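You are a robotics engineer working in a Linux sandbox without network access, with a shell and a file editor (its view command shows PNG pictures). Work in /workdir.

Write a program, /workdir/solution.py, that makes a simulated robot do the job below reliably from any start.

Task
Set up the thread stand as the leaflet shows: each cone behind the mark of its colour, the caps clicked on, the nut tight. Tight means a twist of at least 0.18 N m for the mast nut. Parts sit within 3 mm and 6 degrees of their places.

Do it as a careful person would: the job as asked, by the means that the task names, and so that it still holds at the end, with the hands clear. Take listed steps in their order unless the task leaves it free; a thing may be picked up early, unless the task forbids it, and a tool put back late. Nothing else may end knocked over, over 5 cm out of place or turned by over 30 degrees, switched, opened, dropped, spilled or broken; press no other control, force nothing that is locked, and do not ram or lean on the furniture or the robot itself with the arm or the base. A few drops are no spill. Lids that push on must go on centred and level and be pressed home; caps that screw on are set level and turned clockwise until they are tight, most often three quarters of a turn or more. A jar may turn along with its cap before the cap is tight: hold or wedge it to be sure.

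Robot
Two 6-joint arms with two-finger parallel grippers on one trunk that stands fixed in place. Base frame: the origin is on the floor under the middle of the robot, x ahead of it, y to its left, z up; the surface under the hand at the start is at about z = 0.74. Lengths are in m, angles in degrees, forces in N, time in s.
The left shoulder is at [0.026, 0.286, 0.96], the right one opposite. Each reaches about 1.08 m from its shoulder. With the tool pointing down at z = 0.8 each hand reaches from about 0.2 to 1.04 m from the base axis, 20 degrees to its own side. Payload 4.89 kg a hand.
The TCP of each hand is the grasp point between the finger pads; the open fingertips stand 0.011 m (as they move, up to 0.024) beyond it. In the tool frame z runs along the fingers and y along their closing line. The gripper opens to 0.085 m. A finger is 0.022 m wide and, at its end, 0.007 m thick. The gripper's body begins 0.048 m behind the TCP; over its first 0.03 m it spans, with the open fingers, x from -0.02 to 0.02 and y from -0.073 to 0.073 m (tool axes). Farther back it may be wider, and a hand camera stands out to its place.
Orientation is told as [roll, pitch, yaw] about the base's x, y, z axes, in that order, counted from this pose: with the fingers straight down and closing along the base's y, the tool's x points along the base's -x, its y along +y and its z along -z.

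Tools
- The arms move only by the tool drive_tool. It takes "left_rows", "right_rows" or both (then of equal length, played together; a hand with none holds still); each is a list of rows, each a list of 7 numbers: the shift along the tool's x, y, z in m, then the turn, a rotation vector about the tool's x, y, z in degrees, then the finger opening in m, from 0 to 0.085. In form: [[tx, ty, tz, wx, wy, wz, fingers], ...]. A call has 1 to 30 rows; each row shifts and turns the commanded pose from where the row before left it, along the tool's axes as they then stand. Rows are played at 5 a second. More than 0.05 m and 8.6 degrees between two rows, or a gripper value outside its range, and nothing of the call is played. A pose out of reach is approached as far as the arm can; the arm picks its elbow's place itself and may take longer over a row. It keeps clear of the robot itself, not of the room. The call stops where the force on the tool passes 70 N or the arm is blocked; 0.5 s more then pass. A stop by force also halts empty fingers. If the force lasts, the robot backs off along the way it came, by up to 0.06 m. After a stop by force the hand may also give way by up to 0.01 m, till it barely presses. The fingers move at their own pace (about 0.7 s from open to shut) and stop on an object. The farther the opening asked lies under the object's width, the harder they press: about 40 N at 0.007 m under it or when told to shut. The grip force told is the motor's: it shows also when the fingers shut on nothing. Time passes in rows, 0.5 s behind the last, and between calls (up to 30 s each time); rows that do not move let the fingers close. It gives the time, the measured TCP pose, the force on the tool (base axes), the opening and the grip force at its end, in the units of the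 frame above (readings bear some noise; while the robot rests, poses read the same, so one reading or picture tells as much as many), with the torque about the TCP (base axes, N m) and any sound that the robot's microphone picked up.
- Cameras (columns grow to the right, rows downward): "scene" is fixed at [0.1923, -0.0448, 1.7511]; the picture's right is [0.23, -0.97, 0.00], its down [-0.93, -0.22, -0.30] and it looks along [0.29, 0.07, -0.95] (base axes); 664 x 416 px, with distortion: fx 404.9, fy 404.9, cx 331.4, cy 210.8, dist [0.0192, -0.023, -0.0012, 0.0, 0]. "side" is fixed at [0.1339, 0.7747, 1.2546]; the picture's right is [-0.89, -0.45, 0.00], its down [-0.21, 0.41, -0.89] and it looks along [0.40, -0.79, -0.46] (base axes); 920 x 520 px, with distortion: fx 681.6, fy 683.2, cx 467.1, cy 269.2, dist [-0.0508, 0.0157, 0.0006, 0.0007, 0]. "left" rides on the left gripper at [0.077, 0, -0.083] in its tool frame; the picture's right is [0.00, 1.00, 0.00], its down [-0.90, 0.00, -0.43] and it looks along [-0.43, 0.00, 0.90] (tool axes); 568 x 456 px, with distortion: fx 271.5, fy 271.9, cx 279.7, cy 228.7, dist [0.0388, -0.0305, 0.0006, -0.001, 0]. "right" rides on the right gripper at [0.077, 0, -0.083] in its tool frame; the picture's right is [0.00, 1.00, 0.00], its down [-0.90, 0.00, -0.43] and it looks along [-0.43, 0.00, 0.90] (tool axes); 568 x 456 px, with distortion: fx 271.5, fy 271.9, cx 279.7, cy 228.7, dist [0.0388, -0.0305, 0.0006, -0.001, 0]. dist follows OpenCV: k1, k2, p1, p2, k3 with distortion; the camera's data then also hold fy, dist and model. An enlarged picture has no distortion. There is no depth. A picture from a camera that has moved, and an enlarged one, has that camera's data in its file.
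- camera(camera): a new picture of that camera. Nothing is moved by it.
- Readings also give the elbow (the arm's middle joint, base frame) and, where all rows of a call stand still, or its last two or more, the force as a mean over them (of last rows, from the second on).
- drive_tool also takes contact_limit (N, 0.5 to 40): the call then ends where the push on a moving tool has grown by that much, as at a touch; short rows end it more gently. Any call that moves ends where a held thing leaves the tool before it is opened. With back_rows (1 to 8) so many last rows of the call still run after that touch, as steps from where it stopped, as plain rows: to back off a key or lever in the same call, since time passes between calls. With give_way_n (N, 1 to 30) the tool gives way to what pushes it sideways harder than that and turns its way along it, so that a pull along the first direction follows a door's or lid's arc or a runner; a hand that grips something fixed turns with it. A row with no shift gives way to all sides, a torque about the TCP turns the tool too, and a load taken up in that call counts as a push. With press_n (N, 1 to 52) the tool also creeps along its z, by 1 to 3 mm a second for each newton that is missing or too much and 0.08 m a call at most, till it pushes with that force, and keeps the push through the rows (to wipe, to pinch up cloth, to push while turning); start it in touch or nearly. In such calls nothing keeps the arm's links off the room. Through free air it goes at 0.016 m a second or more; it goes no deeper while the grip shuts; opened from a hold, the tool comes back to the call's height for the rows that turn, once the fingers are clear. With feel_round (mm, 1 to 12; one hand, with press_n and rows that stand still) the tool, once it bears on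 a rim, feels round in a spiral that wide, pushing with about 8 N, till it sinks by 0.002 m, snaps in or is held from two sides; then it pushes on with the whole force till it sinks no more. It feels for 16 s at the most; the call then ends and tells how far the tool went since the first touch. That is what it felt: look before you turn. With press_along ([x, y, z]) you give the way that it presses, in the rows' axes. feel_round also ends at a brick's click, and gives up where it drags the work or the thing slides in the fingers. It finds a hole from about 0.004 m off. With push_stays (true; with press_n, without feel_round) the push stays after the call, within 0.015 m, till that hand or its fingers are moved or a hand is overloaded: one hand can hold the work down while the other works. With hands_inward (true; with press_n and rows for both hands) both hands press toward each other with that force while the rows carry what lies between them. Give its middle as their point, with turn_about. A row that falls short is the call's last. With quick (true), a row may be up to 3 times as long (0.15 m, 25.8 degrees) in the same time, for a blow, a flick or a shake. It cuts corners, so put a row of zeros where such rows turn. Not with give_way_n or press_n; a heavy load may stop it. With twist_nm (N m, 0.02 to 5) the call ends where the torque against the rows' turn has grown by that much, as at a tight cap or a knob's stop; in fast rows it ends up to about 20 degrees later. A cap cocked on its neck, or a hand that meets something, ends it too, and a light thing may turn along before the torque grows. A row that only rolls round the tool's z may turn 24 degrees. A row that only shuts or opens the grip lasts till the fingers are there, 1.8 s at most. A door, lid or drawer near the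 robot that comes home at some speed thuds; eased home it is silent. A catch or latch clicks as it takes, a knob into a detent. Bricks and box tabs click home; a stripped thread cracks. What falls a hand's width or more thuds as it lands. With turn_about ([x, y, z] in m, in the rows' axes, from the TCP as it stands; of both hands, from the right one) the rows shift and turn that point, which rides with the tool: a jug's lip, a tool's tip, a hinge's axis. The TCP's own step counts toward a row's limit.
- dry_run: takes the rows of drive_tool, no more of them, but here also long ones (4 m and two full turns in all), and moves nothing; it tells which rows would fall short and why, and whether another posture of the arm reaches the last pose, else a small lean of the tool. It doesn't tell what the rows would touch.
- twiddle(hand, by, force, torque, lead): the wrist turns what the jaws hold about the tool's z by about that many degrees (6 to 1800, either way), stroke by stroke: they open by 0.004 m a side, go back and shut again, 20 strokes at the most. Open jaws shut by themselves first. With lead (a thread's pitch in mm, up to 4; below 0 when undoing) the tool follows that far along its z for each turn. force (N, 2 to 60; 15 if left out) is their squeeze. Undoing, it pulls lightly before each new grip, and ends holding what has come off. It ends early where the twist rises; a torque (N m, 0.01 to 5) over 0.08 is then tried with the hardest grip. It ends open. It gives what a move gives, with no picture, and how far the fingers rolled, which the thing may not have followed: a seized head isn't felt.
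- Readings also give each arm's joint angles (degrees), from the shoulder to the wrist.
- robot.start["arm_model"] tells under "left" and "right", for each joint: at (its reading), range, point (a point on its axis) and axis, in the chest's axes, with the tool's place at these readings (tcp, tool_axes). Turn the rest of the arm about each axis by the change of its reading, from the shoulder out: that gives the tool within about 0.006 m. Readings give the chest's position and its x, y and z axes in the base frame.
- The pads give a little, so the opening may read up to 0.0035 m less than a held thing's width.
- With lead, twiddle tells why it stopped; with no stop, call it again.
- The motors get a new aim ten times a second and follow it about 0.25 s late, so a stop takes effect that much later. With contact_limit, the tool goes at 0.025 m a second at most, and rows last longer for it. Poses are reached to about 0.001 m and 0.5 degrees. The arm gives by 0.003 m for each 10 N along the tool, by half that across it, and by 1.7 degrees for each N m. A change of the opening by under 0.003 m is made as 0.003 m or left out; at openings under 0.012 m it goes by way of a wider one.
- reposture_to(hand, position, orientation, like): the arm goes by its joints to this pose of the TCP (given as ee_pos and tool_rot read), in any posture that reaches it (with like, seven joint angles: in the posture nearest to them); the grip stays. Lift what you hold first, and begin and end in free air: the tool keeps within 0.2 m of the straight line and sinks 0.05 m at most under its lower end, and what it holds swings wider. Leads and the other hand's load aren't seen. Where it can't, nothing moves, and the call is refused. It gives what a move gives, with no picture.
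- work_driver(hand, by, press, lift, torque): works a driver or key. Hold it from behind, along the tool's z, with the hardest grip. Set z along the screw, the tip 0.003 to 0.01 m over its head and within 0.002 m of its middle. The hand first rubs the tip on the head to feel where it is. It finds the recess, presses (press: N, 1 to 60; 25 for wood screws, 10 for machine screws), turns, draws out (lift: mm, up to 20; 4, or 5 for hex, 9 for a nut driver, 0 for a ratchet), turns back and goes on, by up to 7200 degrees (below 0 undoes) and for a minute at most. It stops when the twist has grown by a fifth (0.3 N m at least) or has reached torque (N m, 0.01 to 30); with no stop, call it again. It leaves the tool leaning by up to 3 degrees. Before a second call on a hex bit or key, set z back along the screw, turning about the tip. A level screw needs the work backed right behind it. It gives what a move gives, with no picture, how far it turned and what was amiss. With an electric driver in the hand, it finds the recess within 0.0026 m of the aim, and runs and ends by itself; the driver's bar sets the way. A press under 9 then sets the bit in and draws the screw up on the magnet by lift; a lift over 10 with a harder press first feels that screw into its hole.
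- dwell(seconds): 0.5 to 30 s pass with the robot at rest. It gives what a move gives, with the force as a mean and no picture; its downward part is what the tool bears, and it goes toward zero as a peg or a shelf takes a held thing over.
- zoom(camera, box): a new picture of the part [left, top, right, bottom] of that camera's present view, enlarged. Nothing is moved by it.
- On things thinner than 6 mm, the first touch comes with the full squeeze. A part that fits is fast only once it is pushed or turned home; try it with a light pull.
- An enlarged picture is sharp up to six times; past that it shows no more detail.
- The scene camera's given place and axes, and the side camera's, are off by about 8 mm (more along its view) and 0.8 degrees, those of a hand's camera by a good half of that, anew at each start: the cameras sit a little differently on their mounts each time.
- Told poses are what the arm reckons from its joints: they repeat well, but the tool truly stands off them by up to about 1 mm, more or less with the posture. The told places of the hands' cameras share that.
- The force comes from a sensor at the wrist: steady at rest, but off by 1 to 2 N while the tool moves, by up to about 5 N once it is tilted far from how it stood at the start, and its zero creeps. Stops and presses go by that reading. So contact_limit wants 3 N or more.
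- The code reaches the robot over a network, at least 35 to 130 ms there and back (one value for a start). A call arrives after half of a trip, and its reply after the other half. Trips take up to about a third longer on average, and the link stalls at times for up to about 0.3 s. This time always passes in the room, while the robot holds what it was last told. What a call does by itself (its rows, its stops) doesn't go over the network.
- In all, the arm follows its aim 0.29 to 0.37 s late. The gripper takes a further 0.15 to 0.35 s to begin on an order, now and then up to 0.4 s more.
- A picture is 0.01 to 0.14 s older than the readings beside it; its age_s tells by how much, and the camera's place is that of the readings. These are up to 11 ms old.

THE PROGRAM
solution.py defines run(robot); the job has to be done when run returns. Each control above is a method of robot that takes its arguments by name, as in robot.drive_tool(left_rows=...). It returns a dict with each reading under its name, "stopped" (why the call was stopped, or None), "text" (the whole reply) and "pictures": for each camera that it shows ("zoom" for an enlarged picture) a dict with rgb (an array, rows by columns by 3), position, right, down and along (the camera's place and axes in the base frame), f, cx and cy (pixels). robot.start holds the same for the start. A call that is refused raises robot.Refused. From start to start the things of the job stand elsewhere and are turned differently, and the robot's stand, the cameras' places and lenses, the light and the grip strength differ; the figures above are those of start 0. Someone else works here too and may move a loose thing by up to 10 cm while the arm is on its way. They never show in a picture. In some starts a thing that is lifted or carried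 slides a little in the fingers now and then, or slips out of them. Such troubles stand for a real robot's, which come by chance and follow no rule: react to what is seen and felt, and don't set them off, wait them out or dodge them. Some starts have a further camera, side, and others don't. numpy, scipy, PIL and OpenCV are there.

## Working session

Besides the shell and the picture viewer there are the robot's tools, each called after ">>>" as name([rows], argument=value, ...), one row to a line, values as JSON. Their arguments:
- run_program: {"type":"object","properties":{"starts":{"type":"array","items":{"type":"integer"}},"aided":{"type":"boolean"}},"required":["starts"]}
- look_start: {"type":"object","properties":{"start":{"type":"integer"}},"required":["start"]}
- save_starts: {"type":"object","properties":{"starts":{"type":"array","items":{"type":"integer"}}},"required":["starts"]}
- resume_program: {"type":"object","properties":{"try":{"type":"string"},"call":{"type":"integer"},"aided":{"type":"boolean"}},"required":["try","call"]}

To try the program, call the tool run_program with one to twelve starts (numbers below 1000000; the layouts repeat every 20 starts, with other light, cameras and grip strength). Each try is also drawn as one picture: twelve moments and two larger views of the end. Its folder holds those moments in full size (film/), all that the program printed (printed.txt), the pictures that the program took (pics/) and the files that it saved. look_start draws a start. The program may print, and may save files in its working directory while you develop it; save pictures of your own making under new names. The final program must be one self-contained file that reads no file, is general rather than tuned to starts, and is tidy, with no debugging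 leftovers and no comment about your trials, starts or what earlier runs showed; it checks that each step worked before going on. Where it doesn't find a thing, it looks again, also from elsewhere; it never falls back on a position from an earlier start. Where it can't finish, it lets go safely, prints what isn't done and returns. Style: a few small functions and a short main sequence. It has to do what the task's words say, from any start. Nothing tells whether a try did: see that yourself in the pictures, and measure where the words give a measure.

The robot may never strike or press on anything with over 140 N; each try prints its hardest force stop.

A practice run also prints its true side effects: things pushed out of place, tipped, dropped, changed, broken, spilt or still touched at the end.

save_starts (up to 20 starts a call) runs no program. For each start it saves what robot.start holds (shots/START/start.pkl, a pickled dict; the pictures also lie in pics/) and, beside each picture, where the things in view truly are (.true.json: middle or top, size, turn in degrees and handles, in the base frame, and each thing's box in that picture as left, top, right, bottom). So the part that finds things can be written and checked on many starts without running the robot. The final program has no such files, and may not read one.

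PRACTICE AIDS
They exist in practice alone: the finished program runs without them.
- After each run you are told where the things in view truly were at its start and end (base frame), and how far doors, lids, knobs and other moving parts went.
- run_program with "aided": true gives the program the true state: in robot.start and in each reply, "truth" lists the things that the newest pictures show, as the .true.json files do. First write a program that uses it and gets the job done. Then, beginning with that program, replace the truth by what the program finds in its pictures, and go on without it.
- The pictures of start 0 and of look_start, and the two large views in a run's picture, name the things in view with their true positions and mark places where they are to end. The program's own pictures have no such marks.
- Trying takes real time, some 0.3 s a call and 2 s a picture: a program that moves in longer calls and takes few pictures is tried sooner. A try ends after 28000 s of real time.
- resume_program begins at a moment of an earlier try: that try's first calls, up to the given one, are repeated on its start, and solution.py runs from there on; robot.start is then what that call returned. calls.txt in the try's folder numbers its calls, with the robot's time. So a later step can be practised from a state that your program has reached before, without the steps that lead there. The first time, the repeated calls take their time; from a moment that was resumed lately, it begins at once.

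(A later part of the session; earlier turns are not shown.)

```bash
cd /workdir/dev; cat c_vision.py
```

```text
# ---------------------------------------------------------------- pictures

class View:
    """A picture of the camera that sits at `mount` on the tool; `blockers` are (solids, pose) pairs in its way."""

    def __init__(self, picture, tool, mount, mount_error=np.eye(4), blockers=()):
        self.rgb = picture["rgb"]
        self.size = np.array(self.rgb.shape[1::-1])
        self.focal = np.array([picture["f"], picture.get("fy", picture["f"])])
        self.centre = np.array([picture["cx"], picture["cy"]]) - 0.5
        self.dist = np.array(picture.get("dist", np.zeros(5)), float)
        self.told = frame(carry(tool, mount))
        self.told[:3, :3] = Rotation.from_matrix(np.array([picture[k] for k in ("right", "down", "along")]).T).as_matrix()
        self.pose = self.told @ mount_error
        self.tool, self.blockers = tool, list(blockers)

    @property
    def eye(self):
        return self.pose[:3, 3]

    def pixels(self, in_camera):
        depth = np.maximum(in_camera[..., 2], 0.005)
        x, y = in_camera[..., 0] / depth, in_camera[..., 1] / depth
        r = np.minimum(x * x + y * y, 2.2)
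        k1, k2, p1, p2, _ = self.dist
        scale = 1 + k1 * r + k2 * r * r + 2 * p1 * y + 2 * p2 * x
        return np.stack([x * scale + p2 * r, y * scale + p1 * r], -1) * self.focal + self.centre

    def project(self, points):
        return self.pixels(carry(inv(self.pose), points))

    def hit(self, pixels, z):
        """Where the pixels' rays meet the level plane at z."""
        flat = (np.reshape(pixels, (-1, 1, 2)) - self.centre) / self.focal
        flat = cv2.undistortPoints(flat, np.eye(3), self.dist)[:, 0]
        rays = np.c_[flat, np.ones(len(flat))] @ self.pose[:3, :3].T
        return self.eye + rays * (z - self.eye[2]) / np.minimum(rays[:, 2:], -1e-3)

    def inside(self, pixels, margin=0):
        return ((pixels >= margin) & (pixels <= self.size - 1 - margin)).all(-1)

    def silhouette(self, solids, pose):
        mask = np.zeros(self.rgb.shape[:2], np.uint8)
        for solid in solids:
            points = carry(inv(self.pose) @ pose, solid.corners())
            if points[:, 2].min() > 0.02:
                cv2.fillConvexPoly(mask, cv2.convexHull(np.int32(self.pixels(points) * 8)), 1, shift=3)
        return mask

    @cached_property
    def clear(self):
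        """The pixels that no blocker covers."""
        covered = sum(self.silhouette(*blocker) for blocker in self.blockers)
        return cv2.dilate(covered, np.ones((9, 9), np.uint8)) == 0

    @cached_property
    def tones(self):
        """Log brightness, red over green and green over blue, each against the bare table near by."""
        log = np.log(cv2.GaussianBlur(np.float32(self.rgb), (0, 0), 0.8) + 8)
        tones = np.dstack([log.mean(2), log[..., 0] - log[..., 1], log[..., 1] - log[..., 2]])
        small = tones[::4, ::4]
        spots = self.hit(np.stack(np.mgrid[:self.size[1]:4, :self.size[0]:4][::-1], -1), TABLE_GUESS).reshape(small.shape)
        brownish = (small[..., 1:].sum(2) > 0.08) & (small[..., 0] > 4.2)
        likely = brownish & (np.abs(spots[..., 0] - 0.58) < 0.26) & (np.abs(spots[..., 1]) < 0.6)
        table = usual = np.median(small[likely] if likely.sum() > 200 else small.reshape(-1, 3), axis=0)
        for slack in (1.3, 1, 1):
            bare = np.float32((np.abs(small - table) < slack * np.array([0.22, 0.05, 0.05])).all(2))[..., None]
            blurred = cv2.GaussianBlur(np.dstack([small * bare, bare]), (0, 0), 7)
            table = (blurred[..., :3] + 0.003 * usual) / (blurred[..., 3:] + 0.003)
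        return tones - cv2.resize(table, tuple(map(int, self.size)))

    @cached_property
    def colours(self):
        light, red, yellow = np.moveaxis(self.tones, -1, 0)
        warm = red + yellow
        plain = (np.abs(red + 0.1) < 0.2) & (np.abs(yellow + 0.13) < 0.22)
        masks = dict(white=plain & (light > -0.06) & (warm - 0.25 * np.minimum(light, 0.3) < -0.14),
                     dark=plain & ((light < -0.05) & (warm < -0.15) | (light < -0.33) & (warm < -0.02)),
                     red=(red > 0.33) & (yellow < 0.15),
                     orange=(yellow > 0.13) & (red > -0.03) & (red < 0.5) & (warm > 0.22),
                     wood=(yellow > 0.06) & (np.abs(red) < 0.2),
                     table=(np.abs(light) < 0.25) & (np.abs(red) < 0.07) & (np.abs(yellow) < 0.06),
                     yellow=(yellow > 0.25) & (red > -0.25) & (red < 0.1),
                     green=(red < -0.27) & (yellow > 0.03),
                     teal=(red < -0.35) & (yellow < 0.03) & (yellow > -0.32),
                     blue=(red < -0.25) & (yellow < -0.33))
        masks["mark"] = np.any([masks[colour] for colour in THREAD_COLOURS], axis=0)
        return {name: mask & self.clear for name, mask in masks.items()}

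    def sample(self, mask, points):
        """The mask's value at the points, and whether they are in sight."""
        pixels = np.round(self.project(points)).astype(int)
        u, v = np.moveaxis(np.clip(pixels, 0, self.size - 1), -1, 0)
        seen = self.inside(pixels) & self.clear[v, u]
        return mask[v, u] & seen, seen

    def blobs(self, colour, least=8):
        """The pixels of each patch of that colour."""
        count, labels, stats, _ = cv2.connectedComponentsWithStats(np.uint8(self.colours[colour]))
        return [np.argwhere(labels[y:y + h, x:x + w] == i)[:, ::-1] + (x, y)
                for i, (x, y, w, h, area) in enumerate(stats) if i and area >= least]


# ---------------------------------------------------------------- finding things by colour

def agreement(views, probes, poses):
    """For each pose, how well its probes (colour, points, weight) land on their colours."""
    score = 0
    for colour, points, weight in probes:
        spots = points @ poses[:, :3, :3].transpose(0, 2, 1) + poses[:, None, :3, 3]
        hits, seen = np.sum([view.sample(view.colours[colour], spots) for view in views], axis=(0, 3))
        score = score + weight * hits / np.maximum(seen, 0.8 * len(points))
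    return score


def slide(views, probes, pose, span, swing=0):
    """The best pose within `span` and `swing` degrees of the given one on its level, with its score."""
    for shrink in (1, 1 / 3, 1 / 9):
        steps = np.linspace(-1, 1, 7) * shrink
        spins = [turned(pose, UP * angle) for angle in (steps * swing if swing else [0])]
        poses = np.repeat(spins, 49, axis=0)
        offsets = np.tile(list(itertools.product(steps, steps)), (len(spins), 1))
        poses[:, :2, 3] += offsets * span
        scores = agreement(views, probes, poses)
        best = np.argmax(scores - 1e-3 * np.linalg.norm(offsets, axis=1))
        pose = poses[best]
    return pose, scores[best]


def outline_probes(view, kind, pose, height):
    """Probes within and just round the outline that the part would show; None if it would be out of sight."""
    body = view.silhouette(kind.solids, pose) & ~view.silhouette(kind.blank, pose)
    thin, thick = (cv2.getStructuringElement(cv2.MORPH_ELLIPSE, (n, n)) for n in (3, 9))
    probes = []
    for mask, weight in ((cv2.erode(body, thin), 1), (cv2.dilate(body, thick) - cv2.dilate(body, thin), -1)):
        pixels = cv2.findNonZero(mask)
        if pixels is None:
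            return None
        pixels = pixels[np.random.default_rng(0).integers(len(pixels), size=120)]
        probes.append((kind.colour, carry(inv(pose), view.hit(pixels, height)), weight))
    return probes


def middle(kind):
    return (corners(kind.solids).min(0) + corners(kind.solids).max(0)) / 2


def long_axis(points):
    """Heading along which the points spread most."""
    along = np.linalg.eigh(np.cov(points[:, :2].T))[1][:, 1]
    return np.degrees(np.arctan2(along[1], along[0]))


def spot(view, kind, floor, least=0.76):
    """(score, pose) of each part of that kind that stands upright on the level `floor` in a wide picture."""
    found, height = [], floor + middle(kind)[2]
    for blob in view.blobs(kind.colour):
        spots = view.hit(blob, height)
        pose = frame([*spots.mean(0)[:2], floor], UP * (long_axis(spots) if kind.period else 0))
        if not in_work_area(pose) or not 0.35 < len(blob) / max(view.silhouette(kind.solids, pose).sum(), 1) < 2.2:
            continue
        for span in (0.02, 0.008, 0.003):
            probes = outline_probes(view, kind, pose, height)
            pose, score = slide([view], probes, pose, span, span * 400 if kind.period else 0) if probes else (pose, 0)
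        if score > least and view.sample(view.clear, carry(pose, corners(kind.solids)))[1].mean() > 0.9:
            found.append((score, pose))
    return found


def in_work_area(pose):
    return 0.2 < pose[0, 3] < 1.0 and abs(pose[1, 3]) < 0.68


def slab_points(xs, ys):
    return MM * np.array([(x, y, SLAB_TOP) for x in xs for y in ys])


def spot_stand(view, floor, *hunches):
    """(score, pose) of the stand, from any two of its marks; its white slab tells which way it faces."""
    blobs = [blob for colour in THREAD_COLOURS for blob in view.blobs(colour, 20)]
    spots = [view.hit(blob, floor + SLAB_TOP * MM) for blob in blobs]
    marks = [points.mean(0) for points in spots if 0.005 < np.linalg.norm(points.std(0)) < 0.018]
    poses = list(hunches)
    for (a, b), (xa, xb) in itertools.product(itertools.permutations(marks, 2), itertools.combinations(PIN_X, 2)):
        if abs(np.linalg.norm(b - a) - (xb - xa) * MM) < 0.014:
            pose = frame([*(a + b)[:2] / 2, floor], UP * np.degrees(np.arctan2(*(b - a)[1::-1])))
            poses.append(pose @ frame([-(xa + xb) / 2 * MM, -MARK_Y * MM, 0]))
    if not poses:
        return 0, None
    prints = slab_points([x + d for x in PIN_X for d in (-16, -8, 0, 8, 16)], MARK_Y + np.array([-4, 0, 4]))
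    gaps = slab_points([x + d for x in PIN_X for d in (-25, 25)] + [0], MARK_Y + np.array([-4, 4]))
    bare = slab_points([-154, -87, -20, 20, 87, 154], [-18, 36])
    probes = [("mark", prints, 0.6), ("white", gaps, 0.25), ("white", bare, 0.15)]
    pose, score = slide([view], probes, poses[np.argmax(agreement([view], probes, np.array(poses)))], 0.009, 2)
    return score, pose


def mark_colours(views, stand):
    """The colour of the mark before each pin."""
    votes = [[sum(view.sample(view.colours[colour], carry(stand, slab_points(x + np.arange(-14, 15, 4), [MARK_Y])))[0].sum()
                  for view in views) for colour in THREAD_COLOURS] for x in PIN_X]
    order = max(itertools.permutations(range(4)), key=lambda order: sum(votes[i][c] for i, c in enumerate(order)))
    return [THREAD_COLOURS[c] for c in order]


def spot_leaflet(views, floor):
    """(score, pose) of the big white sheet that leans behind the parts."""
    def on_leaflet(ys, zs):
        return carry(LEAFLET_LEAN, [(0, y, z) for y in ys for z in zs])

    half, across, up = LEAFLET.half[1], np.linspace(-0.2, 0.2, 15), np.linspace(0.01, 0.2, 7)
    within = np.vstack([on_leaflet(across, [0.006, 0.012, 0.1, 0.19]), on_leaflet([0.008 - half, half - 0.008], up)])
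    beside = np.vstack([np.c_[np.full(15, -0.012), across, np.zeros(15)], on_leaflet([-0.012 - half, half + 0.012], up)])
    probes = [("white", within, 1), ("white", beside, -1)]
    poses = np.array([frame([x, y, floor], UP * yaw) for x in np.arange(0.5, 1.0, 0.02)
                      for y in np.arange(-0.4, 0.41, 0.04) for yaw in range(-40, 41, 8)])
    seeds = poses[np.argsort(-agreement(views, probes, poses))[:4]]
    pose, score = max((slide(views, probes, seed, 0.03, 6) for seed in seeds), key=lambda found: found[1])
    return score, pose


# ---------------------------------------------------------------- measuring things by their edges

def visible_edges(view, kind, pose, others):
    """The part's edge points and tangents (in its own frame) that the view should show."""
    edges = np.vstack([shape.edges(carry(inv(pose), view.eye)) for shape in kind.solids + kind.lines])
    edges = edges[view.inside(view.project(carry(pose, edges[:, :3])), 4)]
    for solids, place in [(kind.solids, pose), *view.blockers, *others] if kind.solids else []:
        edges = edges[~hidden(carry(pose, edges[:, :3]), view.eye, solids, place)]
    return edges


def edge_pixels(view, edges, pose):
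    """Where the edge points fall in the picture, their normals there, and how many pixels a millimetre spans."""
    points = carry(pose, edges[:, :3])
    pixels = view.project(points)
    normals = unit(view.project(points + 1e-4 * edges[:, 3:] @ pose[:3, :3].T) - pixels)[:, ::-1] * (-1, 1)
    return pixels, normals, MM * view.focal[0] / np.linalg.norm(points.mean(0) - view.eye)


def contrast(view, pixels, normals, blur):
    """How sharply the picture changes along the normals, at the given blur."""
    image = cv2.GaussianBlur(np.sqrt(np.float32(view.rgb) + 4), (0, 0), blur)
    ahead, behind = (cv2.remap(image, np.float32(pixels + side * blur / 2 * normals), None, cv2.INTER_LINEAR,
                               borderMode=cv2.BORDER_REPLICATE) for side in (1, -1))
    return np.linalg.norm(ahead - behind, axis=2)


def match_edges(view, edges, pose, reach):
    """Pairs the edge points with the picture's edges within `reach` mm: points, pixels, normals and the reach in pixels."""
    pixels, normals, scale = edge_pixels(view, edges, pose)
    reach = max(2.0, reach * scale)
    steps = np.linspace(-1.1, 1.1, 23) * reach
    slope = contrast(view, pixels + normals * steps[:, None, None], normals, np.clip(reach / 8, 0.9, 3))
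    before, here, after = slope[:-2], slope[1:-1], slope[2:]
    merit = np.sqrt(here) * np.exp(-(steps[1:-1, None] / reach) ** 2) * (here >= before) * (here > after) * (here > 0.09)
    best = merit.argmax(0), np.arange(len(pixels))
    bend = np.minimum(before[best] - 2 * here[best] + after[best], -1e-6)
    offsets = steps[1 + best[0]] + 0.1 * reach * (before[best] - after[best]) / (2 * bend)
    found = merit[best] > 0
    return edges[found, :3], (pixels + normals * offsets[:, None])[found], normals[found], reach


def fit(view, kind, guess, spread, others=()):
    """The part's pose by its edges, and the share of them that match.

    `spread` is the doubt in the guess along and about the part's axes (mm, degrees)."""
    def pose_at(change):
        return guess @ frame(change[:3] * spread[:3] * MM, change[3:] * spread[3:])

    def slopes(measure):
        return np.stack([(measure(change + step) - measure(change)) / 0.01 for step in np.eye(6) * 0.01], -1)

    change, draw = np.zeros(6), np.random.default_rng(0)
    for width, blur in ((1.2, 0.7), (0.4, 0.4)):
        edges = visible_edges(view, kind, pose_at(change), others)
        if len(edges) < 16:
            return guess, 0
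        pixels, normals, scale = edge_pixels(view, edges, pose_at(change))
        trials = np.vstack([np.zeros(6), draw.normal(0, width, (900, 6))])
        moves = np.moveaxis(slopes(lambda at: view.project(carry(pose_at(at), edges[:, :3]))) @ trials.T, -1, 0)
        merit = np.sqrt(contrast(view, pixels + moves, normals, max(blur * scale, 1))).mean(1)
        change = change + trials[np.argmax(merit * (1 - 0.004 * ((change + trials) ** 2).sum(1)))]
    edges = visible_edges(view, kind, pose_at(change), others)
    for reach in (1.6, 1.2, 0.8, 0.5, 0.4):
        points, pixels, normals, limit = match_edges(view, edges, pose_at(change), reach) if len(edges) else [[]] * 4
        if len(points) < 12:
            return guess, 0

        def misses(at):
            return ((view.project(carry(pose_at(at), points)) - pixels) * normals).sum(1) / limit

        slope = slopes(misses)
        for _ in range(4):
            miss = misses(change)
            weighted = slope.T * (600 / len(miss) / (1 + (3 * miss) ** 2) ** 2)
            change = change - np.linalg.solve(weighted @ slope + np.eye(6), weighted @ miss + change)
    return pose_at(change), (np.abs(misses(change)) < 0.5).sum() / len(edges)


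def solve_mount(views, stands, pads):
    """The hand camera's mount error and the stand's pose that explain where each view alone put the stand and the pads."""
    on_stand = np.vstack([slab_points(PIN_X, [MARK_Y]), MM * np.array([(x, PIN_Y, z) for x in PIN_X for z in (SLAB_TOP, 90)])])
    on_pads = corners([Box(22, 90, -20, 5)])[:8 if pads else 0]
    seen = [view.project(np.vstack([carry(stand, on_stand), carry(pad, on_pads)]))
            for view, stand, pad in zip(views, stands, pads or stands)]
    start = frame([*stands[0][:2, 3], TABLE_GUESS], UP * heading(stands[0]))
    doubt = np.array([5, 5, 5, 0.6, 0.6, 0.6, 30, 30, 2, 10])

    def unpack(x):
        return frame(x[:3] * MM, x[3:6]), start @ frame(x[6:9] * MM, UP * x[9])

    def misses(x):
        error, stand = unpack(x)
        points = [carry(inv(view.told @ error), np.vstack([carry(stand, on_stand), carry(view.tool, on_pads)])) for view in views]
        return np.concatenate([(view.pixels(here) - pixels)[view.inside(pixels)].ravel() for view, here, pixels in zip(views, points, seen)])

    x = least_squares(lambda x: np.r_[misses(x), x / doubt], np.zeros(10), loss="soft_l1", f_scale=0.5).x
    return *unpack(x), np.sqrt(np.mean(misses(x) ** 2))


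def calibration(views, stands):
    """Mount error, stand and miss in pixels, from views of the stand with the fingers wide open."""
    stands = [fit(view, STAND, stand, (3, 3, 5, 0.8, 0.8, 1))[0] for view, stand in zip(views, stands)]
    pads = None
    for _ in range(3):
        error, stand, miss = solve_mount(views, stands, pads)
        for view in views:
            view.pose = view.told @ error
        stands = [fit(view, STAND, stand, (1, 1, 1, 0.3, 0.3, 0.4))[0] for view in views]
        pads = [fit(view, OPEN_PADS, view.tool, (1, 1, 1, 0.2, 0.2, 0.2))[0] for view in views]
    return solve_mount(views, stands, pads)
```

```bash
cd /workdir/dev; cat d_arm.py e_bench.py
```

```text
# ---------------------------------------------------------------- the arms

class Setback(Exception):
    """Something went wrong that may be tried again."""


DOWN = np.diag([-1.0, 1, -1, 1])
WIDE_OPEN, MOST_YAW = 0.085, 118


def tool_pose(position, yaw=0):
    """Fingers straight down."""
    return frame(position, UP * yaw) @ DOWN


def yaw_of(tool):
    return heading(tool @ DOWN)


def rows_between(start, goal, opening):
    """Rows of drive_tool for a straight move; the wrist never turns through the back."""
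    turns = np.array([turn_of(start @ DOWN), turn_of(goal @ DOWN)])
    count = int(max(np.linalg.norm(goal[:3, 3] - start[:3, 3]) / 0.045, np.linalg.norm(turns[1] - turns[0]) / 8)) + 1
    poses = [frame((1 - t) * start[:3, 3] + t * goal[:3, 3], (1 - t) * turns[0] + t * turns[1]) @ DOWN
             for t in np.linspace(0, 1, count + 1)]
    steps = [inv(a) @ b for a, b in zip(poses, poses[1:])]
    return [[*step[:3, 3].tolist(), *turn_of(step).tolist(), float(opening)] for step in steps]


class Arm:
    """One arm with its gripper and its camera."""

    def __init__(self, robot, name, side):
        self.robot, self.name, self.side = robot, name, side
        self.shoulder = np.array([0.06, side * 0.42, 0.96])
        self.read(robot.start)
        self.opening = WIDE_OPEN
        picture = robot.start["pictures"][name]
        self.lens = View(picture, self.pose, carry(inv(self.pose), picture["position"]))
        self.mount, self.mount_error = inv(self.pose) @ self.lens.told, np.eye(4)
        self.kind = self.held = None

    def read(self, reply):
        self.pose = frame(reply[self.name + "_ee_pos"])
        self.pose[:3, :3] = Rotation.from_euler("xyz", reply[self.name + "_tool_rot"], degrees=True).as_matrix() @ DOWN[:3, :3]
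        self.gap = min(reply[self.name + "_finger_gap"], WIDE_OPEN)
        self.reply = reply

    def overreach(self, tool):
        """How far the pose lies out of reach, and the level way back toward the shoulder."""
        offset = self.shoulder - tool[:3, 3]
        reach = 0.1 + np.sqrt(max(0.805 ** 2 - (offset[2] - 0.242) ** 2, 0))
        return np.linalg.norm(offset[:2]) - reach, unit(offset * (1, 1, 0))

    def pulled_in(self, tool):
        beyond, inward = self.overreach(tool)
        return shifted(tool, max(beyond, 0) * inward)

    def play(self, rows, **options):
        """Plays rows and tells why they were stopped, if they were."""
        for first in range(0, len(rows), 30):
            self.read(self.robot.drive_tool(**{self.name + "_rows": rows[first:first + 30]}, **options))
            if self.reply["stopped"]:
                break
        return self.reply["stopped"]

    def still(self, count):
        return [[0.0] * 6 + [float(self.opening)]] * count

    def rows(self, *goals):
        return [row for a, b in zip((self.pose, *goals), goals) for row in rows_between(a, b, self.opening)]

    def move(self, *goals):
        """Goes through the poses, in free air."""
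        for way in (goals, goals[-1:], goals[-1:]):
            stopped = self.play(self.rows(*way) + self.still(2))
            self.check_hold()
            miss = np.linalg.norm(self.pose[:3, 3] - goals[-1][:3, 3])
            if stopped or miss < 0.0025:
                break
        if stopped or miss > 0.006:
            raise Setback(f"the {self.name} arm was held up ({stopped})")

    def lower(self, depth, touch, **options):
        """Goes straight down and tells whether a push of `touch` newtons ended that early."""
        stopped = self.play(self.rows(raised(self.pose, -depth)), contact_limit=touch, **options)
        self.check_hold()
        return bool(stopped)

    def press(self, force, **options):
        self.play(self.still(5), press_n=force, **options)
        self.check_hold()

    def fingers(self, opening):
        self.opening = float(np.clip(opening, 0, WIDE_OPEN))
        self.play(self.still(1))

    def check_hold(self):
        if self.kind and self.gap < max(self.opening + MM, (self.kind.width - 8) * MM):
            name, self.kind, self.held = self.kind.name, None, None
            raise Setback(f"the {name} left the fingers")

    def view(self, picture, load=()):
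        return View(picture, self.pose, self.mount[:3, 3], self.mount_error, [(gripper(self.gap), self.pose), *load])

    def load(self):
        return [(self.kind.solids, self.pose @ self.held)] if self.kind else []

    def look(self):
        return self.view(self.robot.camera(camera=self.name)["pictures"][self.name], self.load())

    def zoom(self, points):
        """An enlarged picture round the points."""
        wide = self.lens
        pixels = wide.pixels(carry(inv(self.pose @ self.mount @ self.mount_error), points))
        half = wide.size / 2 * np.clip(((np.ptp(pixels, axis=0) + 30) / wide.size).max(), 0.17, 1)
        centre = np.clip((pixels.min(0) + pixels.max(0)) / 2, half, wide.size - half)
        box = [int(round(edge)) for edge in (*(centre - half), *(centre + half))]
        return self.view(self.robot.zoom(camera=self.name, box=box)["pictures"]["zoom"])


# ---------------------------------------------------------------- what is where

Part = namedtuple("Part", "kind pose score doubt")
LOOSE_KINDS = [*CONES.values(), CUSHION, HOLDER, CAP, RACK, BAR, NUT]
RACK_SPACE = [Box(110, 56, 0, 24), Box(86, 22, 0, 120)]


class Bench:
    """All that is known of the table: the stand, the leaflet, the loose parts and those fitted so far."""

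    def __init__(self):
        self.table, self.stand, self.leaflet, self.colours = TABLE_GUESS, None, None, None
        self.loose, self.fitted = [], []

    def on_stand(self):
        return [(kind.solids, self.stand @ seat) for kind, seat in self.fitted]

    def obstacles(self, but=None):
        things = [(RACK_SPACE if part.kind is RACK else part.kind.solids, part.pose) for part in self.loose if part is not but]
        return things + self.on_stand() + [(STAND.solids + [SLAB], self.stand), ([LEAFLET], self.leaflet @ LEAFLET_LEAN)]

    def top(self):
        """The height that a carried thing has to clear."""
        return max([self.table + PIN_TOP * MM] + [carry(pose, corners(solids))[:, 2].max() for solids, pose in self.on_stand()])

    def room(self, points, but=None):
        """How far the points stay from everything, up to 3 cm."""
        near = [thing for thing in self.obstacles(but) if np.linalg.norm(thing[1][:2, 3] - points[0, :2]) < 0.45]
        return min([0.03] + [distance(solids, pose, points).min() for solids, pose in near])

    def taken(self, view, kind, pose):
        """Whether a find is really a drawing on the leaflet, a piece of the stand or a piece of a cone."""
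        cones = [(part.kind.solids, part.pose) for part in self.loose if part.kind in CONES.values() and kind not in CONES.values()]
        covers = cones + self.on_stand() + [([SLAB], self.stand), ([LEAFLET], self.leaflet @ LEAFLET_LEAN)]
        return any(view.sample(view.silhouette(*cover), pose[:3, 3] + UP * 0.005)[0] for cover in covers)

    def gone(self, view, part):
        """Whether the view shows that the part's colour has left its place."""
        probes = outline_probes(view, part.kind, part.pose, part.pose[2, 3] + middle(part.kind)[2])
        if probes is None or not view.inside(view.project(carry(part.pose, corners(part.kind.solids)))).all():
            return False
        spots = carry(part.pose, probes[0][1])
        bare, seen = view.sample(view.colours["table"], spots)
        return seen.mean() > 0.7 and bare.sum() > 0.6 * seen.sum()

    def observe(self, view):
        """Brings the loose parts and the stand up to date with a wide picture."""
        score, stand = spot_stand(view, self.stand[2, 3])
        if score > 0.75 and np.abs(carry(stand, SLAB.corners()) - carry(self.stand, SLAB.corners())).max() > 0.015:
            self.stand = stand
        self.loose = [part._replace(doubt=part.doubt + 0.02) for part in self.loose if not self.gone(view, part)]
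        for kind in LOOSE_KINDS:
            for score, pose in spot(view, kind, self.table):
                part = Part(kind, pose, score, apart(pose, view.pose) + 0.3 * view.eye[2])
                rivals = [other for other in self.loose if other.kind is kind and apart(other.pose, pose) < 0.024]
                if not self.taken(view, kind, pose) and all(part.doubt - part.score < other.doubt - other.score for other in rivals):
                    self.loose = [other for other in self.loose if not any(other is rival for rival in rivals)] + [part]

    def forget(self, part):
        self.loose = [other for other in self.loose if other is not part]


def park(arm):
    arm.opening = WIDE_OPEN
    arm.move(shifted(arm.pose, UP * np.clip(1.05 - arm.pose[2, 3], 0, 1)), tool_pose([0.42, arm.side * 0.48, 1.1]))


def overview(arm):
    """Wide pictures of the arm's side of the table and of its middle."""
    views = []
    for x, y, lean in ((0.42, 0.33, 10), (0.62, 0.32, 0), (0.62, 0, 0), (0.45, 0, 0)):
        arm.move(turned(tool_pose([x, arm.side * y, 1.1]), (0, lean, 0)))
        views.append(arm.look())
    return views


def calibrate(arm, stand):
    """Looks at the stand from five sides to learn how the camera sits on the hand; gives the stand's pose and the views."""
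    views = []
    for yaw, lean in ((0, 0), (-80, 0), (-40, 22), (40, 22), (80, 0)):
        target = carry(stand, [0, 0, SLAB_TOP * MM])
        tool = turned(tool_pose((0, 0, 0), yaw), lean * np.cross(unit((target - arm.shoulder) * (1, 1, 0)), UP))
        sight = carry(tool, [-0.3, 0, 0.95])
        arm.move(arm.pulled_in(shifted(tool, target + sight * 0.29 / sight[2] - carry(tool, arm.mount[:3, 3]))))
        views.append(arm.look())
    arm.mount_error, stand, miss = calibration(views, [spot_stand(view, TABLE_GUESS, stand)[1] for view in views])
    if miss > 0.8:
        raise Setback("the views of the stand disagree")
    return stand, views


def get_bearings(arms, bench):
    """Surveys the table with both hands and calibrates their cameras."""
    overviews, close_views, heights = [], [], []
    for arm in arms:
        park(arm)
    for arm in arms:
        views = overview(arm)
        score, stand = max((spot_stand(view, TABLE_GUESS) for view in views), key=lambda found: found[0])
        if score < 0.5:
            raise Setback("the stand was not found")
        bench.stand, close = calibrate(arm, stand)
        park(arm)
        for view in views:
            view.pose = view.told @ arm.mount_error
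        overviews, close_views, heights = overviews + views, close, heights + [bench.stand[2, 3]]
    bench.table = np.mean(heights)
    bench.colours = mark_colours(close_views, bench.stand)
    bench.leaflet = spot_leaflet(overviews, bench.table)[1]
    for view in overviews:
        bench.observe(view)
```

```bash
cd /workdir/dev; cat f_job.py z_debug.py build.sh exp.sh lg.sh off.py
```

```text
# ---------------------------------------------------------------- handling

# seat: the part's place in the stand's frame; mate: what it goes onto or into; entry: how far above the seat the two
# first meet; push: the force that seats it.
Step = namedtuple("Step", "kind seat mate entry push")
MARGIN = 6 * MM


def steps(colours):
    """The leaflet's steps in their order."""
    def step(kind, x, z, mate, mate_top, push=0):
        return Step(kind, frame(MM * np.array([x, PIN_Y, z])), mate, (mate_top - z) * MM, push)

    layers = [([CUSHION] * 4, 14, 0), ([HOLDER] * 4, 23, 0), ([CONES[colour] for colour in colours], 23, 0), ([CAP] * 4, 108, 48)]
    return [step(kind, x, z, PIN_END, PIN_TOP, push) for kinds, z, push in layers for kind, x in zip(kinds, PIN_X)] + [
        step(FOOT, 0, 14, SOCKET, SOCKET_TOP, 48), step(ROD, 0, 94, FOOT_HEAD, 116, 48),
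        step(BAR, 0, 187.7, SPIGOT, 196.4, 30), step(NUT, 0, 197.7, STUD, 209)]


def hang(kind):
    """How far a held part's underside lies below the TCP."""
    return kind.tips * MM + fingertip(kind.width * MM)


def best_yaw(bench, kind, pose, height, but=None, liked=0):
    """The hand's yaw for that part with the most room round the gripper, its TCP at `height`."""
    points = sole(kind.width * MM + 2 * MARGIN)
    yaws = [wrap(heading(pose) + flip) for flip in (0, 180)] if kind.period else wrap(np.arange(-180, 180, 15) + wrap(liked, 15))
    merits = {yaw: min(bench.room(carry(tool_pose([*pose[:2, 3], height], yaw), points), but), 0.016) - 1e-5 * abs(yaw - liked)
              for yaw in yaws if abs(yaw) < MOST_YAW}
    return max(merits, key=merits.get)


def travel(arm, bench, goal):
    """Up over everything, across before the leaflet and down to the goal."""
    height = max(bench.top() + 0.02 + (hang(arm.kind) if arm.kind else 0.03), 0.93)
    ends = [raised(pose, max(height - pose[2, 3], 0)) for pose in (arm.pose, goal)]
    fronts = [shifted(pose, -bench.leaflet[:3, 0] * max(carry(inv(bench.leaflet), pose[:3, 3])[0], 0)) for pose in ends]
    arm.move(*map(arm.pulled_in, (ends[0], *fronts, ends[1], goal)))


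def stance(part, kind):
    """Where a part of that kind may stand, given the find: the mast's parts stand in the rack."""
    if part.kind is RACK:
        return [part.pose @ frame([side * RACK_HOLE * MM, 0, RACK_FLOOR * MM]) for side in (-1, 1)]
    return [part.pose]


def candidates(bench, kind):
    return [part for part in bench.loose if part.kind is (RACK if kind in (FOOT, ROD) else kind)]


def measure(arm, bench, part, kind):
    """The part's pose from an enlarged picture."""
    guesses = [pose if kind.period else frame(pose[:3, 3], UP * yaw_of(arm.pose)) for pose in stance(part, kind)]
    view = arm.zoom(np.vstack([carry(pose, corners(kind.solids)) for pose in guesses]))
    others = [(RACK.solids, part.pose)] if part.kind is RACK else []
    lean = 2 if others else 0.1
    fits = [fit(view, kind, pose, (5, 5, 0.7, lean, lean, 4 if kind.period else 0.01), others)
            for pose in guesses]
    pose, share = max(fits, key=lambda found: found[1])
    if share < 0.4:
        bench.forget(part)
        raise Setback(f"no {kind.name} where it seemed to be")
    return pose


def pick(arm, bench, part, kind):
    """Looks at the part from above, then from near, and grips it."""
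    arm.opening = WIDE_OPEN
    grip_height = stance(part, kind)[0][2, 3] + hang(kind)
    yaw = best_yaw(bench, kind, part.pose, grip_height, part)
    travel(arm, bench, tool_pose([*part.pose[:2, 3], max(0.93, bench.top() + 0.05)], yaw))
    bench.observe(arm.look())
    part = min(candidates(bench, kind), key=lambda other: apart(other.pose, part.pose), default=None)
    if part is None or apart(part.pose, arm.pose) > 0.06:
        raise Setback(f"the {kind.name} has been moved")
    pose = measure(arm, bench, part, kind)
    yaw = best_yaw(bench, kind, pose, grip_height, part, yaw)
    near = pose[2, 3] + corners(kind.solids)[:, 2].max() + 0.04
    arm.opening = kind.width * MM + 2 * MARGIN
    arm.move(arm.pulled_in(tool_pose([*pose[:2, 3], arm.pose[2, 3]], yaw)), tool_pose([*pose[:2, 3], near], yaw))
    pose = remeasure(arm, bench, part, kind, pose)
    if kind.period:
        yaw += wrap(heading(pose) - yaw, 180)
    grip = tool_pose(carry(pose, UP * hang(kind)), yaw)
    arm.move(raised(grip, near - grip[2, 3] - 0.01))
    if arm.lower(arm.pose[2, 3] - grip[2, 3], 5):
        raise Setback(f"the fingers met something on the way to the {kind.name}")
    arm.fingers((kind.width - kind.squeeze) * MM)
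    if part.kind is not RACK:
        bench.forget(part)
    arm.kind, arm.held = kind, centred(kind, inv(arm.pose) @ pose)
    arm.check_hold()


def remeasure(arm, bench, part, kind, pose):
    others = [(RACK.solids, part.pose)] if part.kind is RACK else []
    lean = 2 if others else 0.1
    view = arm.zoom(carry(pose, corners(kind.solids)))
    pose, share = fit(view, kind, pose, (2, 2, 0.7, lean, lean, 2 if kind.period else 0.01), others)
    if share < 0.4:
        raise Setback(f"the {kind.name} has been moved")
    return pose


def centred(kind, held):
    """A part's pose in the tool frame once the jaws have centred it and lined it up with them."""
    lean = np.degrees(np.arctan2(held[0, 2], -held[2, 2]))
    along = held[0, 3] + np.tan(np.radians(lean)) * held[2, 3]
    return frame([along, 0, 0], (0, -lean, 0)) @ frame([0, 0, held[2, 3]]) @ DOWN


def sight_stand(arm, bench):
    """Measures the stand in a wide picture and tells whether that went well."""
    view = arm.look()
    guess = spot_stand(view, bench.stand[2, 3], bench.stand)[1]
    stand, share = fit(view, STAND, guess, (3, 3, 0.3, 0.02, 0.02, 1.2), bench.on_stand())
    if share > 0.6:
        bench.stand = stand
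    return share > 0.6


def sight_joint(arm, bench, step):
    """Measures the held part and the top of its mate in one enlarged picture, and gives the pose of that top."""
    kind, top = arm.kind, raised(bench.stand @ step.seat, step.entry)
    view = arm.zoom(np.vstack([carry(arm.pose @ arm.held, np.clip(corners(kind.solids), -0.06, 0.12)),
                               carry(top, corners([Box(24, 24, -25, 5)]))]))
    squash = np.diag([1, (arm.gap / MM + 0.5) / CUSHION.width if kind is CUSHION else 1, 1, 1])
    pose, share = fit(view, kind, arm.pose @ arm.held @ squash, (1.5, 0.4, 1, 0.4, 1.5, 0.5 if kind.period else 0.01))
    arm.held = inv(arm.pose) @ pose @ inv(squash)
    play, lean, others = (0.7, 0.05, bench.on_stand()) if step.mate in (PIN_END, SOCKET) else (3, 1, [])
    top, share = fit(view, step.mate, top, (play, play, play / 2, lean, lean, lean), others + arm.load())
    return top


def tool_for(arm, seat, yaw):
    """The tool's pose that puts the held part upright on the seat."""
    spin = heading(seat) + 180 * round(wrap(yaw - heading(seat)) / 180) if arm.kind.period else yaw
    return frame(seat[:3, 3], UP * spin) @ inv(arm.held)


def place(arm, bench, step):
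    """Carries the held part over its seat, lowers it onto its mate and lets go."""
    kind = arm.kind
    lowest = max(0, step.entry - hang(kind) - PALM + 0.004)
    seat = bench.stand @ step.seat
    inward = heading(bench.stand) + (180 if step.seat[0, 3] > 0 else 0)
    yaw = best_yaw(bench, kind, seat, seat[2, 3] + lowest + hang(kind), liked=wrap(inward))
    aside = frame([-0.035, -0.025 if kind is BAR else 0, 0])
    travel(arm, bench, raised(tool_for(arm, seat, yaw), bench.top() + 0.012 - seat[2, 3]) @ aside)
    if not sight_stand(arm, bench):
        raise Setback("the stand is not where it was")
    top = sight_joint(arm, bench, step)
    over = tool_for(arm, top, yaw)
    arm.move(raised(over, arm.pose[2, 3] - over[2, 3]), raised(over, 0.012))
    arm.move(shifted(arm.pose, top[:3, 3] + UP * 0.004 - carry(arm.pose, arm.held[:3, 3])))
    if kind is NUT:
        return screw_on(arm, bench, step)
    stopped = arm.lower(step.entry + 0.004 - lowest + (0.003 if step.push else 0), 12)
    depth = over[2, 3] - arm.pose[2, 3]
    if stopped and depth < 0.002:
        raise Setback("missed")
    if step.push:
        arm.press(step.push)
    let_go(arm)
    arm.move(raised(arm.pose, max(0, bench.top() + 0.06 - arm.pose[2, 3], 0.05)))
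    check(arm, bench, step)
    bench.fitted.append((kind, step.seat))


def screw_on(arm, bench, step):
    arm.lower(0.02, 4)
    for _ in range(4):
        arm.read(arm.robot.twiddle(hand=arm.name, by=1080, force=20, torque=0.26, lead=1.0))
        if arm.reply["stopped"] or "twist" in arm.reply["text"]:
            break
    let_go(arm)
    arm.move(raised(arm.pose, 0.05))
    check(arm, bench, step)


def check(arm, bench, step):
    seat = bench.stand @ step.seat
    view = arm.zoom(carry(seat, corners(step.kind.solids)))
    pose, share = fit(view, step.kind, seat, (2, 2, 2, 1, 1, 1 if step.kind.period else 0.01), others=bench.on_stand())
    return inv(seat) @ pose, share


def let_go(arm):
    width, arm.kind, arm.held = arm.kind.width * MM, None, None
    arm.fingers(width + 2 * MARGIN)


def assemble(arms, bench, step):
    seat = bench.stand @ step.seat
    over_seat = raised(seat, step.entry + hang(step.kind) + 0.02)
    options = [(max(arm.overreach(raised(part.pose, 0.15))[0], arm.overreach(over_seat)[0], -0.1) - part.score
                + 0.02 * apart(part.pose, seat) - 0.02 * arm.side * part.pose[1, 3], i, arm)
               for i, part in enumerate(candidates(bench, step.kind)) for arm in arms]
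    _, i, arm = min(options, key=lambda option: option[0])
    for other in arms:
        if other is not arm and other.pose[1, 3] * other.side < 0.47 or other.pose[2, 3] < 1.09 and other is not arm:
            park(other)
    pick(arm, bench, candidates(bench, step.kind)[i], step.kind)
    place(arm, bench, step)


def run(robot):
    arms, bench = [Arm(robot, "left", 1), Arm(robot, "right", -1)], Bench()
    get_bearings(arms, bench)
    for step in steps(bench.colours):
        assemble(arms, bench, step)
    for arm in arms:
        park(arm)


# ======================= DEV ONLY =======================
import pickle, time, traceback, os
from PIL import Image
np.set_printoptions(precision=2, suppress=True, linewidth=200)
_LOG = open("log.txt", "w"); _N = [0]; _CAL = [bool(RESUME)]; _T0 = time.time()
def log(*a):
    print(f"[{_N[0]}|{time.time()-_T0:.0f}s]", *a, file=_LOG, flush=True)
def pp(p): return f"({p[0,3]*1000:.1f},{p[1,3]*1000:.1f},{p[2,3]*1000:.1f}|{np.round(turn_of(p),1)})"
class _Robot:
    def __init__(s, r): s._r = r; s.start = r.start; s.Refused = r.Refused; s.truth = r.start.get("truth")
    def __getattr__(s, name):
        f = getattr(s._r, name)
        def call(**kw):
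            _N[0] += 1
            r = f(**kw)
            if r.get("truth"): s.truth = r["truth"]
            if name not in ("camera", "zoom"):
                h = kw.get("hand") or ("left" if "left_rows" in kw else "right")
                rows = kw.get(h + "_rows", [])
                opt = {k: v for k, v in kw.items() if not k.endswith("rows")}
                extra = [l for l in r["text"].split("\n") if not l.startswith(("left_", "right_", "chest", "time", "left joints", "right joints"))]
                log("  ", name[:5], h[0], len(rows), opt or "", "t", r.get("time"), r.get(h + "_ee_pos"), r.get(h + "_tool_rot"), "F", r.get(h + "_force"),
                    "gap", r.get(h + "_finger_gap"), r.get(h + "_grip_force"), "Tq", r.get(h + "_ft_torque"), "STOP" if r["stopped"] else "", " / ".join(e for e in extra if e.strip() and not e.startswith("Played"))[:400])
            return r
        return call
_fit = fit
def fit(view, kind, guess, spread, *a, **k):
    views = [view]; pose, share = _fit(view, kind, guess, spread, *a, **k)
    others = k.get("others", a[0] if a else ())
    if kind is OPEN_PADS or (kind is STAND and not _CAL[0]): return pose, share
    log("fit", kind.name, "share", round(float(share), 2), pp(pose), "d", pp(inv(guess) @ pose))
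    v = views[-1]; im = v.rgb.copy()
    try:
        for u in v.project(carry(pose, visible_edges(v, kind, pose, others)[:, :3])):
            cv2.circle(im, tuple(int(x * 16) for x in u), 14, (255, 0, 255), -1, cv2.LINE_AA, 4)
        tag = f"f{_N[0]:03d}{kind.name.split()[-1][:3]}"
        Image.fromarray(im).save(tag + ".jpg", quality=85)
        if KEEP:
            for v in views:
                for key in ("clear", "tones", "colours"): v.__dict__.pop(key, None)
            pickle.dump(([dict(v.__dict__, blockers=[([n for n, k in _ALL.items() if k.solids is b[0]] + [None])[0:1] + [b[1]] for b in v.blockers], gap=getattr(v, "gap", 0)) for v in views], kind.name, guess, spread, pose, share, [([n for n, k in _ALL.items() if k.solids is o[0]][0], o[1]) for o in others]), open(tag + ".pkl", "wb"))
    except Exception as e: log("drawfail", e)
    return pose, share
_move = Arm.move
def _m(self, *goals, **k):
    r = _move(self, *goals, **k)
    d, w = (self.pose[:3, 3] - goals[-1][:3, 3]) * 1000, turn_of(self.pose @ inv(goals[-1]))
    if np.abs(d).max() > 0.6 or np.abs(w).max() > 0.3: log("      off goal", np.round(d, 1), np.round(w, 1))
    return r
Arm.move = _m
_view = Arm.view
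def _v(self, *a):
    v = _view(self, *a); v.gap = self.gap; return v
Arm.view = _v
def _trace(name):
    f = globals()[name]
    def g(*a, **k):
        log(">", name, *[getattr(x, "name", None) or getattr(getattr(x, "kind", None), "name", "") for x in a])
        try: return f(*a, **k)
        except Setback as e:
            if not getattr(e, "seen", 0): log("SETBACK", e)
            e.seen = 1; raise
    globals()[name] = g
_ALL = {k.name: k for k in [*LOOSE_KINDS, FOOT, ROD, STAND]}
def _dump(arms, bench):
    return dict(arms=[{k: (v.name if k == "kind" and v else v) for k, v in a.__dict__.items() if k not in ("robot", "reply", "lens")} | dict(lens=dict(a.lens.__dict__, blockers=[])) for a in arms],
                bench=dict(bench.__dict__, loose=[(p.kind.name, *p[1:]) for p in bench.loose], fitted=[(k.name, s) for k, s in bench.fitted]), n=_N[0])
def _restore(robot, S):
    arms = []
    for d in S["arms"]:
        a = Arm.__new__(Arm); a.__dict__.update(d); a.robot = robot; a.lens = View.__new__(View); a.lens.__dict__.update(d['lens']); a.kind = _ALL.get(a.kind); arms.append(a)
    b = Bench(); b.__dict__.update(S["bench"]); b.loose = [Part(_ALL[p[0]], *p[1:]) for p in b.loose]; b.fitted = [(_ALL[k], s) for k, s in b.fitted]
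    _N[0] = S["n"]
    return arms, b
_assemble = assemble
def assemble(arms, bench, step):
    k = len(bench.fitted); _CAL[0] = True
    if k >= STOP_AT: raise KeyboardInterrupt
    pickle.dump(_dump(arms, bench), open(f"state{k:02d}.pkl", "wb"))
    log("==== STEP", k, step.kind.name, "loose:", " ".join(f"{p.kind.name[:3]}{p.pose[0,3]*100:.0f},{p.pose[1,3]*100:.0f}" for p in bench.loose))
    return _assemble(arms, bench, step)
for _n in TRACE: _trace(_n)
_run = run
def run(robot):
    robot = _Robot(robot)
    try:
        if RESUME:
            arms, bench = _restore(robot, pickle.load(open(RESUME, "rb")))
            for step in steps(bench.colours)[len(bench.fitted):]: assemble(arms, bench, step)
            for arm in arms: park(arm)
        else: _run(robot)
    except KeyboardInterrupt: pass
    except Exception: log(traceback.format_exc()); print(traceback.format_exc()[-600:])
    log("END")
#!/bin/bash
# build.sh final | build.sh [STOP_AT [RESUME]]
cd /workdir
cat dev/a_geom.py dev/b_parts.py dev/c_vision.py dev/d_arm.py dev/e_bench.py dev/f_job.py > solution.py
if [ "$1" != final ]; then
 echo "STOP_AT=${1:-99}; RESUME='$2'; KEEP=${KEEP:-1}; TRACE=[n for n in 'pick place calibrate check sight_held sight_stand screw_on put_down recover stand_up'.split() if n in globals()]" >> solution.py
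 cat dev/z_debug.py >> solution.py
fi
python3 -c "import ast;ast.parse(open('solution.py').read())" && wc -l solution.py
#!/bin/bash
# exp.sh file : dev build with another run()
cd /workdir; dev/build.sh 99 >/dev/null; cat $1 >> solution.py
#!/bin/bash
# lg.sh rundir [from-regex [n]]
f=$(ls -d /workdir/runs/$1*/ | head -1)log.txt
if [ -n "$2" ]; then grep -m1 -A${3:-60} -E "$2" $f; else cat $f; fi | grep -v '^ ' | sed 's/  */ /g; s/, /,/g' | cut -c1-${W:-230}
import glob,json,pickle,time,os
exec(''.join(open(f'/workdir/dev/{f}.py').read() for f in('a_geom','b_parts','c_vision','d_arm','e_bench','f_job')))
from PIL import Image
np.set_printoptions(precision=2,suppress=True,linewidth=200)
ALL={k.name:k for k in [*LOOSE_KINDS,FOOT,ROD,STAND,OPEN_PADS,PIN_END,SOCKET,FOOT_HEAD,SPIGOT,STUD]}
def pp(p): return f"({p[0,3]*1000:.1f},{p[1,3]*1000:.1f},{p[2,3]*1000:.1f}|{np.round(turn_of(p),1)})"
def truth(i):
    T={}
    for f in glob.glob(f'/workdir/shots/{i%20}/pics/*.true.json'):
        for t in json.load(open(f))['things']: T[(t['name'],tuple(t['centre']))]=t
    return list(T.values())
def load(f,h,err=np.eye(4)):
    P,L=pickle.load(open(f,'rb'))
    T=frame(L[h+'_ee_pos']);T[:3,:3]=Rotation.from_euler('xyz',L[h+'_tool_rot'],degrees=True).as_matrix()@np.diag([-1.,1,-1])
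    return View(P,T,np.array([.077,0,-.083]),err,[(gripper(L[h+'_finger_gap']),T)])
def loadfit(f):
    "views, kind, guess, spread, pose, share"
    D,k,*rest=pickle.load(open(f,'rb'));V=[]
    for d in D:
        v=View.__new__(View);v.__dict__.update(d);v.tool=d['blockers'][0][1];v.blockers=[(gripper(d['gap']),v.tool)]+[(ALL[n].solids,q) for n,q in d['blockers'][1:]];V.append(v)
    oth=[(ALL[n].solids,q) for n,q in rest[4]] if len(rest)>4 else []
    return (V[-1],ALL.get(k),*rest[:4],oth)
def draw(v,kind,pose,im=None,col=(255,0,255),others=()):
    im=v.rgb.copy() if im is None else im
    E=visible_edges(v,kind,pose,others)
    for u in v.project(carry(pose,E[:,:3])): cv2.circle(im,tuple(int(a*16) for a in u),12,col,-1,cv2.LINE_AA,4)
    return im
```

```bash
cd /workdir; ls runs; ls start0/pics; ls runs/011_start0 | head -50; dev/lg.sh 011 | tail -40
```

```text
002_start0
003_start0
004_start0
005_start0
006_start20
006_start21
006_start23
006_start26
006_start28
006_start30
006_start32
006_start33
006_start35
006_start36
006_start37
006_start39
007_start0
008_start0
009_start0
010_start0
011_start0
000_left.json
000_left.png
000_right.json
000_right.png
000_scene.json
000_scene.png
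000_side.json
000_side.png
calls.txt
f043cus.jpg
f043cus.pkl
f045cus.jpg
f045cus.pkl
f050sta.jpg
f050sta.pkl
f051cus.jpg
f051cus.pkl
f051pin.jpg
f051pin.pkl
f057cus.jpg
f057cus.pkl
f060cus.jpg
f060cus.pkl
f062cus.jpg
f062cus.pkl
f067sta.jpg
f067sta.pkl
film
film.png
log.txt
pics
printed.txt
solution.py
state00.pkl
state01.pkl
[46|56s] drive l 3 t 77.3 [0.5063,0.1409,0.7802] [0.0,-0.1,30.0] F [-0.1,0.0,-0.2] gap 0.0664 0.0 Tq [0.01,-0.02,0.02] 
[46|56s] off goal [-0.7 -0.7 0.1] [ 0. -0.1 0. ]
[47|57s] drive l 1 {'contact_limit': 5} t 78.7 [0.5063,0.1419,0.7639] [0.0,-0.1,30.0] F [0.0,0.1,0.1] gap 0.0664 0.1 Tq [-0.01,0.0,0.01] 
[48|58s] drive l 1 t 80.9 [0.5065,0.1417,0.7646] [0.0,-0.1,30.0] F [-0.3,0.2,3.2] gap 0.0479 17.1 Tq [-0.01,-0.01,0.02] 
[48|58s] > place left cushion
[49|62s] drive l 24 t 86.5 [0.614,0.0447,0.8971] [-0.3,0.0,-88.4] F [-0.5,0.9,-0.1] gap 0.0476 16.3 Tq [-0.11,-0.07,0.02] 
[49|62s] off goal [ 0.3 -0.3 -0.8] [ 0.1 0.3 -0. ]
[49|62s] > sight_stand left 
[50|63s] fit stand share 0.94 (608.8,-43.3,740.3|[ 0. 0. -88.3]) d (0.7,1.6,-0.1|[ 0. 0. -0.3])
[51|64s] fit cushion share 0.84 (614.0,44.4,873.0|[ -0.2 0.2 -88.4]) d (-0.1,0.1,-0.6|[ 0. -0.1 -0. ])
[51|64s] fit pin share 0.9 (613.2,78.9,862.2|[ 0. -0. -88.3]) d (0.0,0.0,-0.0|[ 0. -0. -0.])
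[52|65s] drive l 4 t 88.5 [0.6135,0.0792,0.8977] [0.1,0.0,-88.4] F [-0.3,0.7,0.3] gap 0.0476 17.2 Tq [-0.08,-0.04,0.0] 
[53|66s] drive l 3 t 89.8 [0.613,0.079,0.8904] [0.1,0.0,-88.4] F [-0.6,-0.2,-0.7] gap 0.0476 16.7 Tq [0.04,-0.09,0.01] 
[54|69s] drive l 2 {'contact_limit': 12} t 93.4 [0.6129,0.0786,0.821] [0.1,0.0,-88.4] F [0.1,-0.1,0.3] gap 0.0476 17.0 Tq [0.02,-0.02,0.02] 
[55|70s] drive l 1 t 94.9 [0.6129,0.0786,0.821] [0.1,0.0,-88.4] F [-0.2,0.0,0.2] gap 0.0661 0.0 Tq [0.01,-0.03,0.02] 
[56|71s] drive l 5 t 96.7 [0.6124,0.0788,0.9222] [0.1,0.0,-88.4] F [-0.5,-0.5,-0.3] gap 0.0661 0.1 Tq [0.09,-0.06,-0.01] 
[56|71s] > check left cushion
[57|71s] fit cushion share 0.8 (613.0,78.8,754.6|[ -0.1 -0.3 -88.3]) d (0.1,-0.2,0.3|[ 0.1 -0.2 -0. ])
[57|71s] ==== STEP 1 cushion loose: red85,26 hol55,34 hol65,43 cus42,-28 cap50,-29 cap51,-36 cap52,-20 cap58,-27 rac66,-28 nut73,-30 yel72,19 gui71,-7 hol43,-9 gre64,18 blu64,29 cus49,6 cus44,24 hol54,24
[57|71s] > pick left cushion cushion
[58|73s] drive l 18 t 101.2 [0.4403,0.24,0.9298] [-0.2,0.2,0.0] F [0.5,-0.3,0.0] gap 0.0848 0.1 Tq [0.06,0.07,0.01] 
[58|73s] off goal [ 0.7 0.5 -0.2] [-0.2 0.2 0. ]
[60|75s] fit cushion share 0.84 (439.0,239.2,741.0|[-0. -0. 0.]) d (0.3,-1.0,0.6|[-0. -0. 0.])
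[61|76s] drive l 7 t 104.2 [0.4388,0.2391,0.7893] [-0.1,-0.3,0.0] F [-0.2,0.6,0.3] gap 0.0661 0.1 Tq [-0.08,-0.02,0.02] 
[61|76s] off goal [-0.2 -0.1 -0.7] [-0.1 -0.3 -0. ]
[62|77s] fit cushion share 0.9 (439.3,239.0,740.8|[ 0. -0. 0.]) d (0.3,-0.1,-0.2|[ 0. -0. 0.])
[63|77s] drive l 3 t 105.7 [0.4399,0.2392,0.7808] [0.3,0.3,-0.1] F [-0.2,0.3,0.4] gap 0.0661 0.0 Tq [-0.04,-0.03,0.03] 
[63|77s] off goal [0.6 0.2 0.8] [ 0.3 0.3 -0.1]
[64|78s] drive l 1 {'contact_limit': 5} t 107.2 [0.4403,0.2391,0.7633] [0.3,0.3,0.0] F [-0.3,-0.6,0.1] gap 0.0661 0.0 Tq [0.11,-0.05,0.02] 
[65|80s] drive l 1 t 109.4 [0.4402,0.2392,0.7635] [0.3,0.3,0.0] F [-0.5,-0.4,0.7] gap 0.0473 14.3 Tq [0.07,-0.06,0.01] 
[65|80s] > place left cushion
[66|84s] drive l 21 t 114.4 [0.6156,-0.0267,0.8974] [0.2,0.1,-88.2] F [-0.3,0.0,-0.1] gap 0.0473 14.4 Tq [0.01,-0.05,0.0] 
[66|84s] off goal [-0.7 0.2 0.5] [-0.2 -0.2 0.1]
[66|84s] > sight_stand left 
[67|85s] fit stand share 0.36 (605.6,-45.3,740.2|[ 0. 0. -89.6]) d (-1.0,-0.1,-0.1|[ 0. 0. -0.5])
[67|85s] SETBACK the stand is not where it was
[67|85s] Traceback (most recent call last):
<run_path>.Setback: the stand is not where it was

[67|85s] END
```

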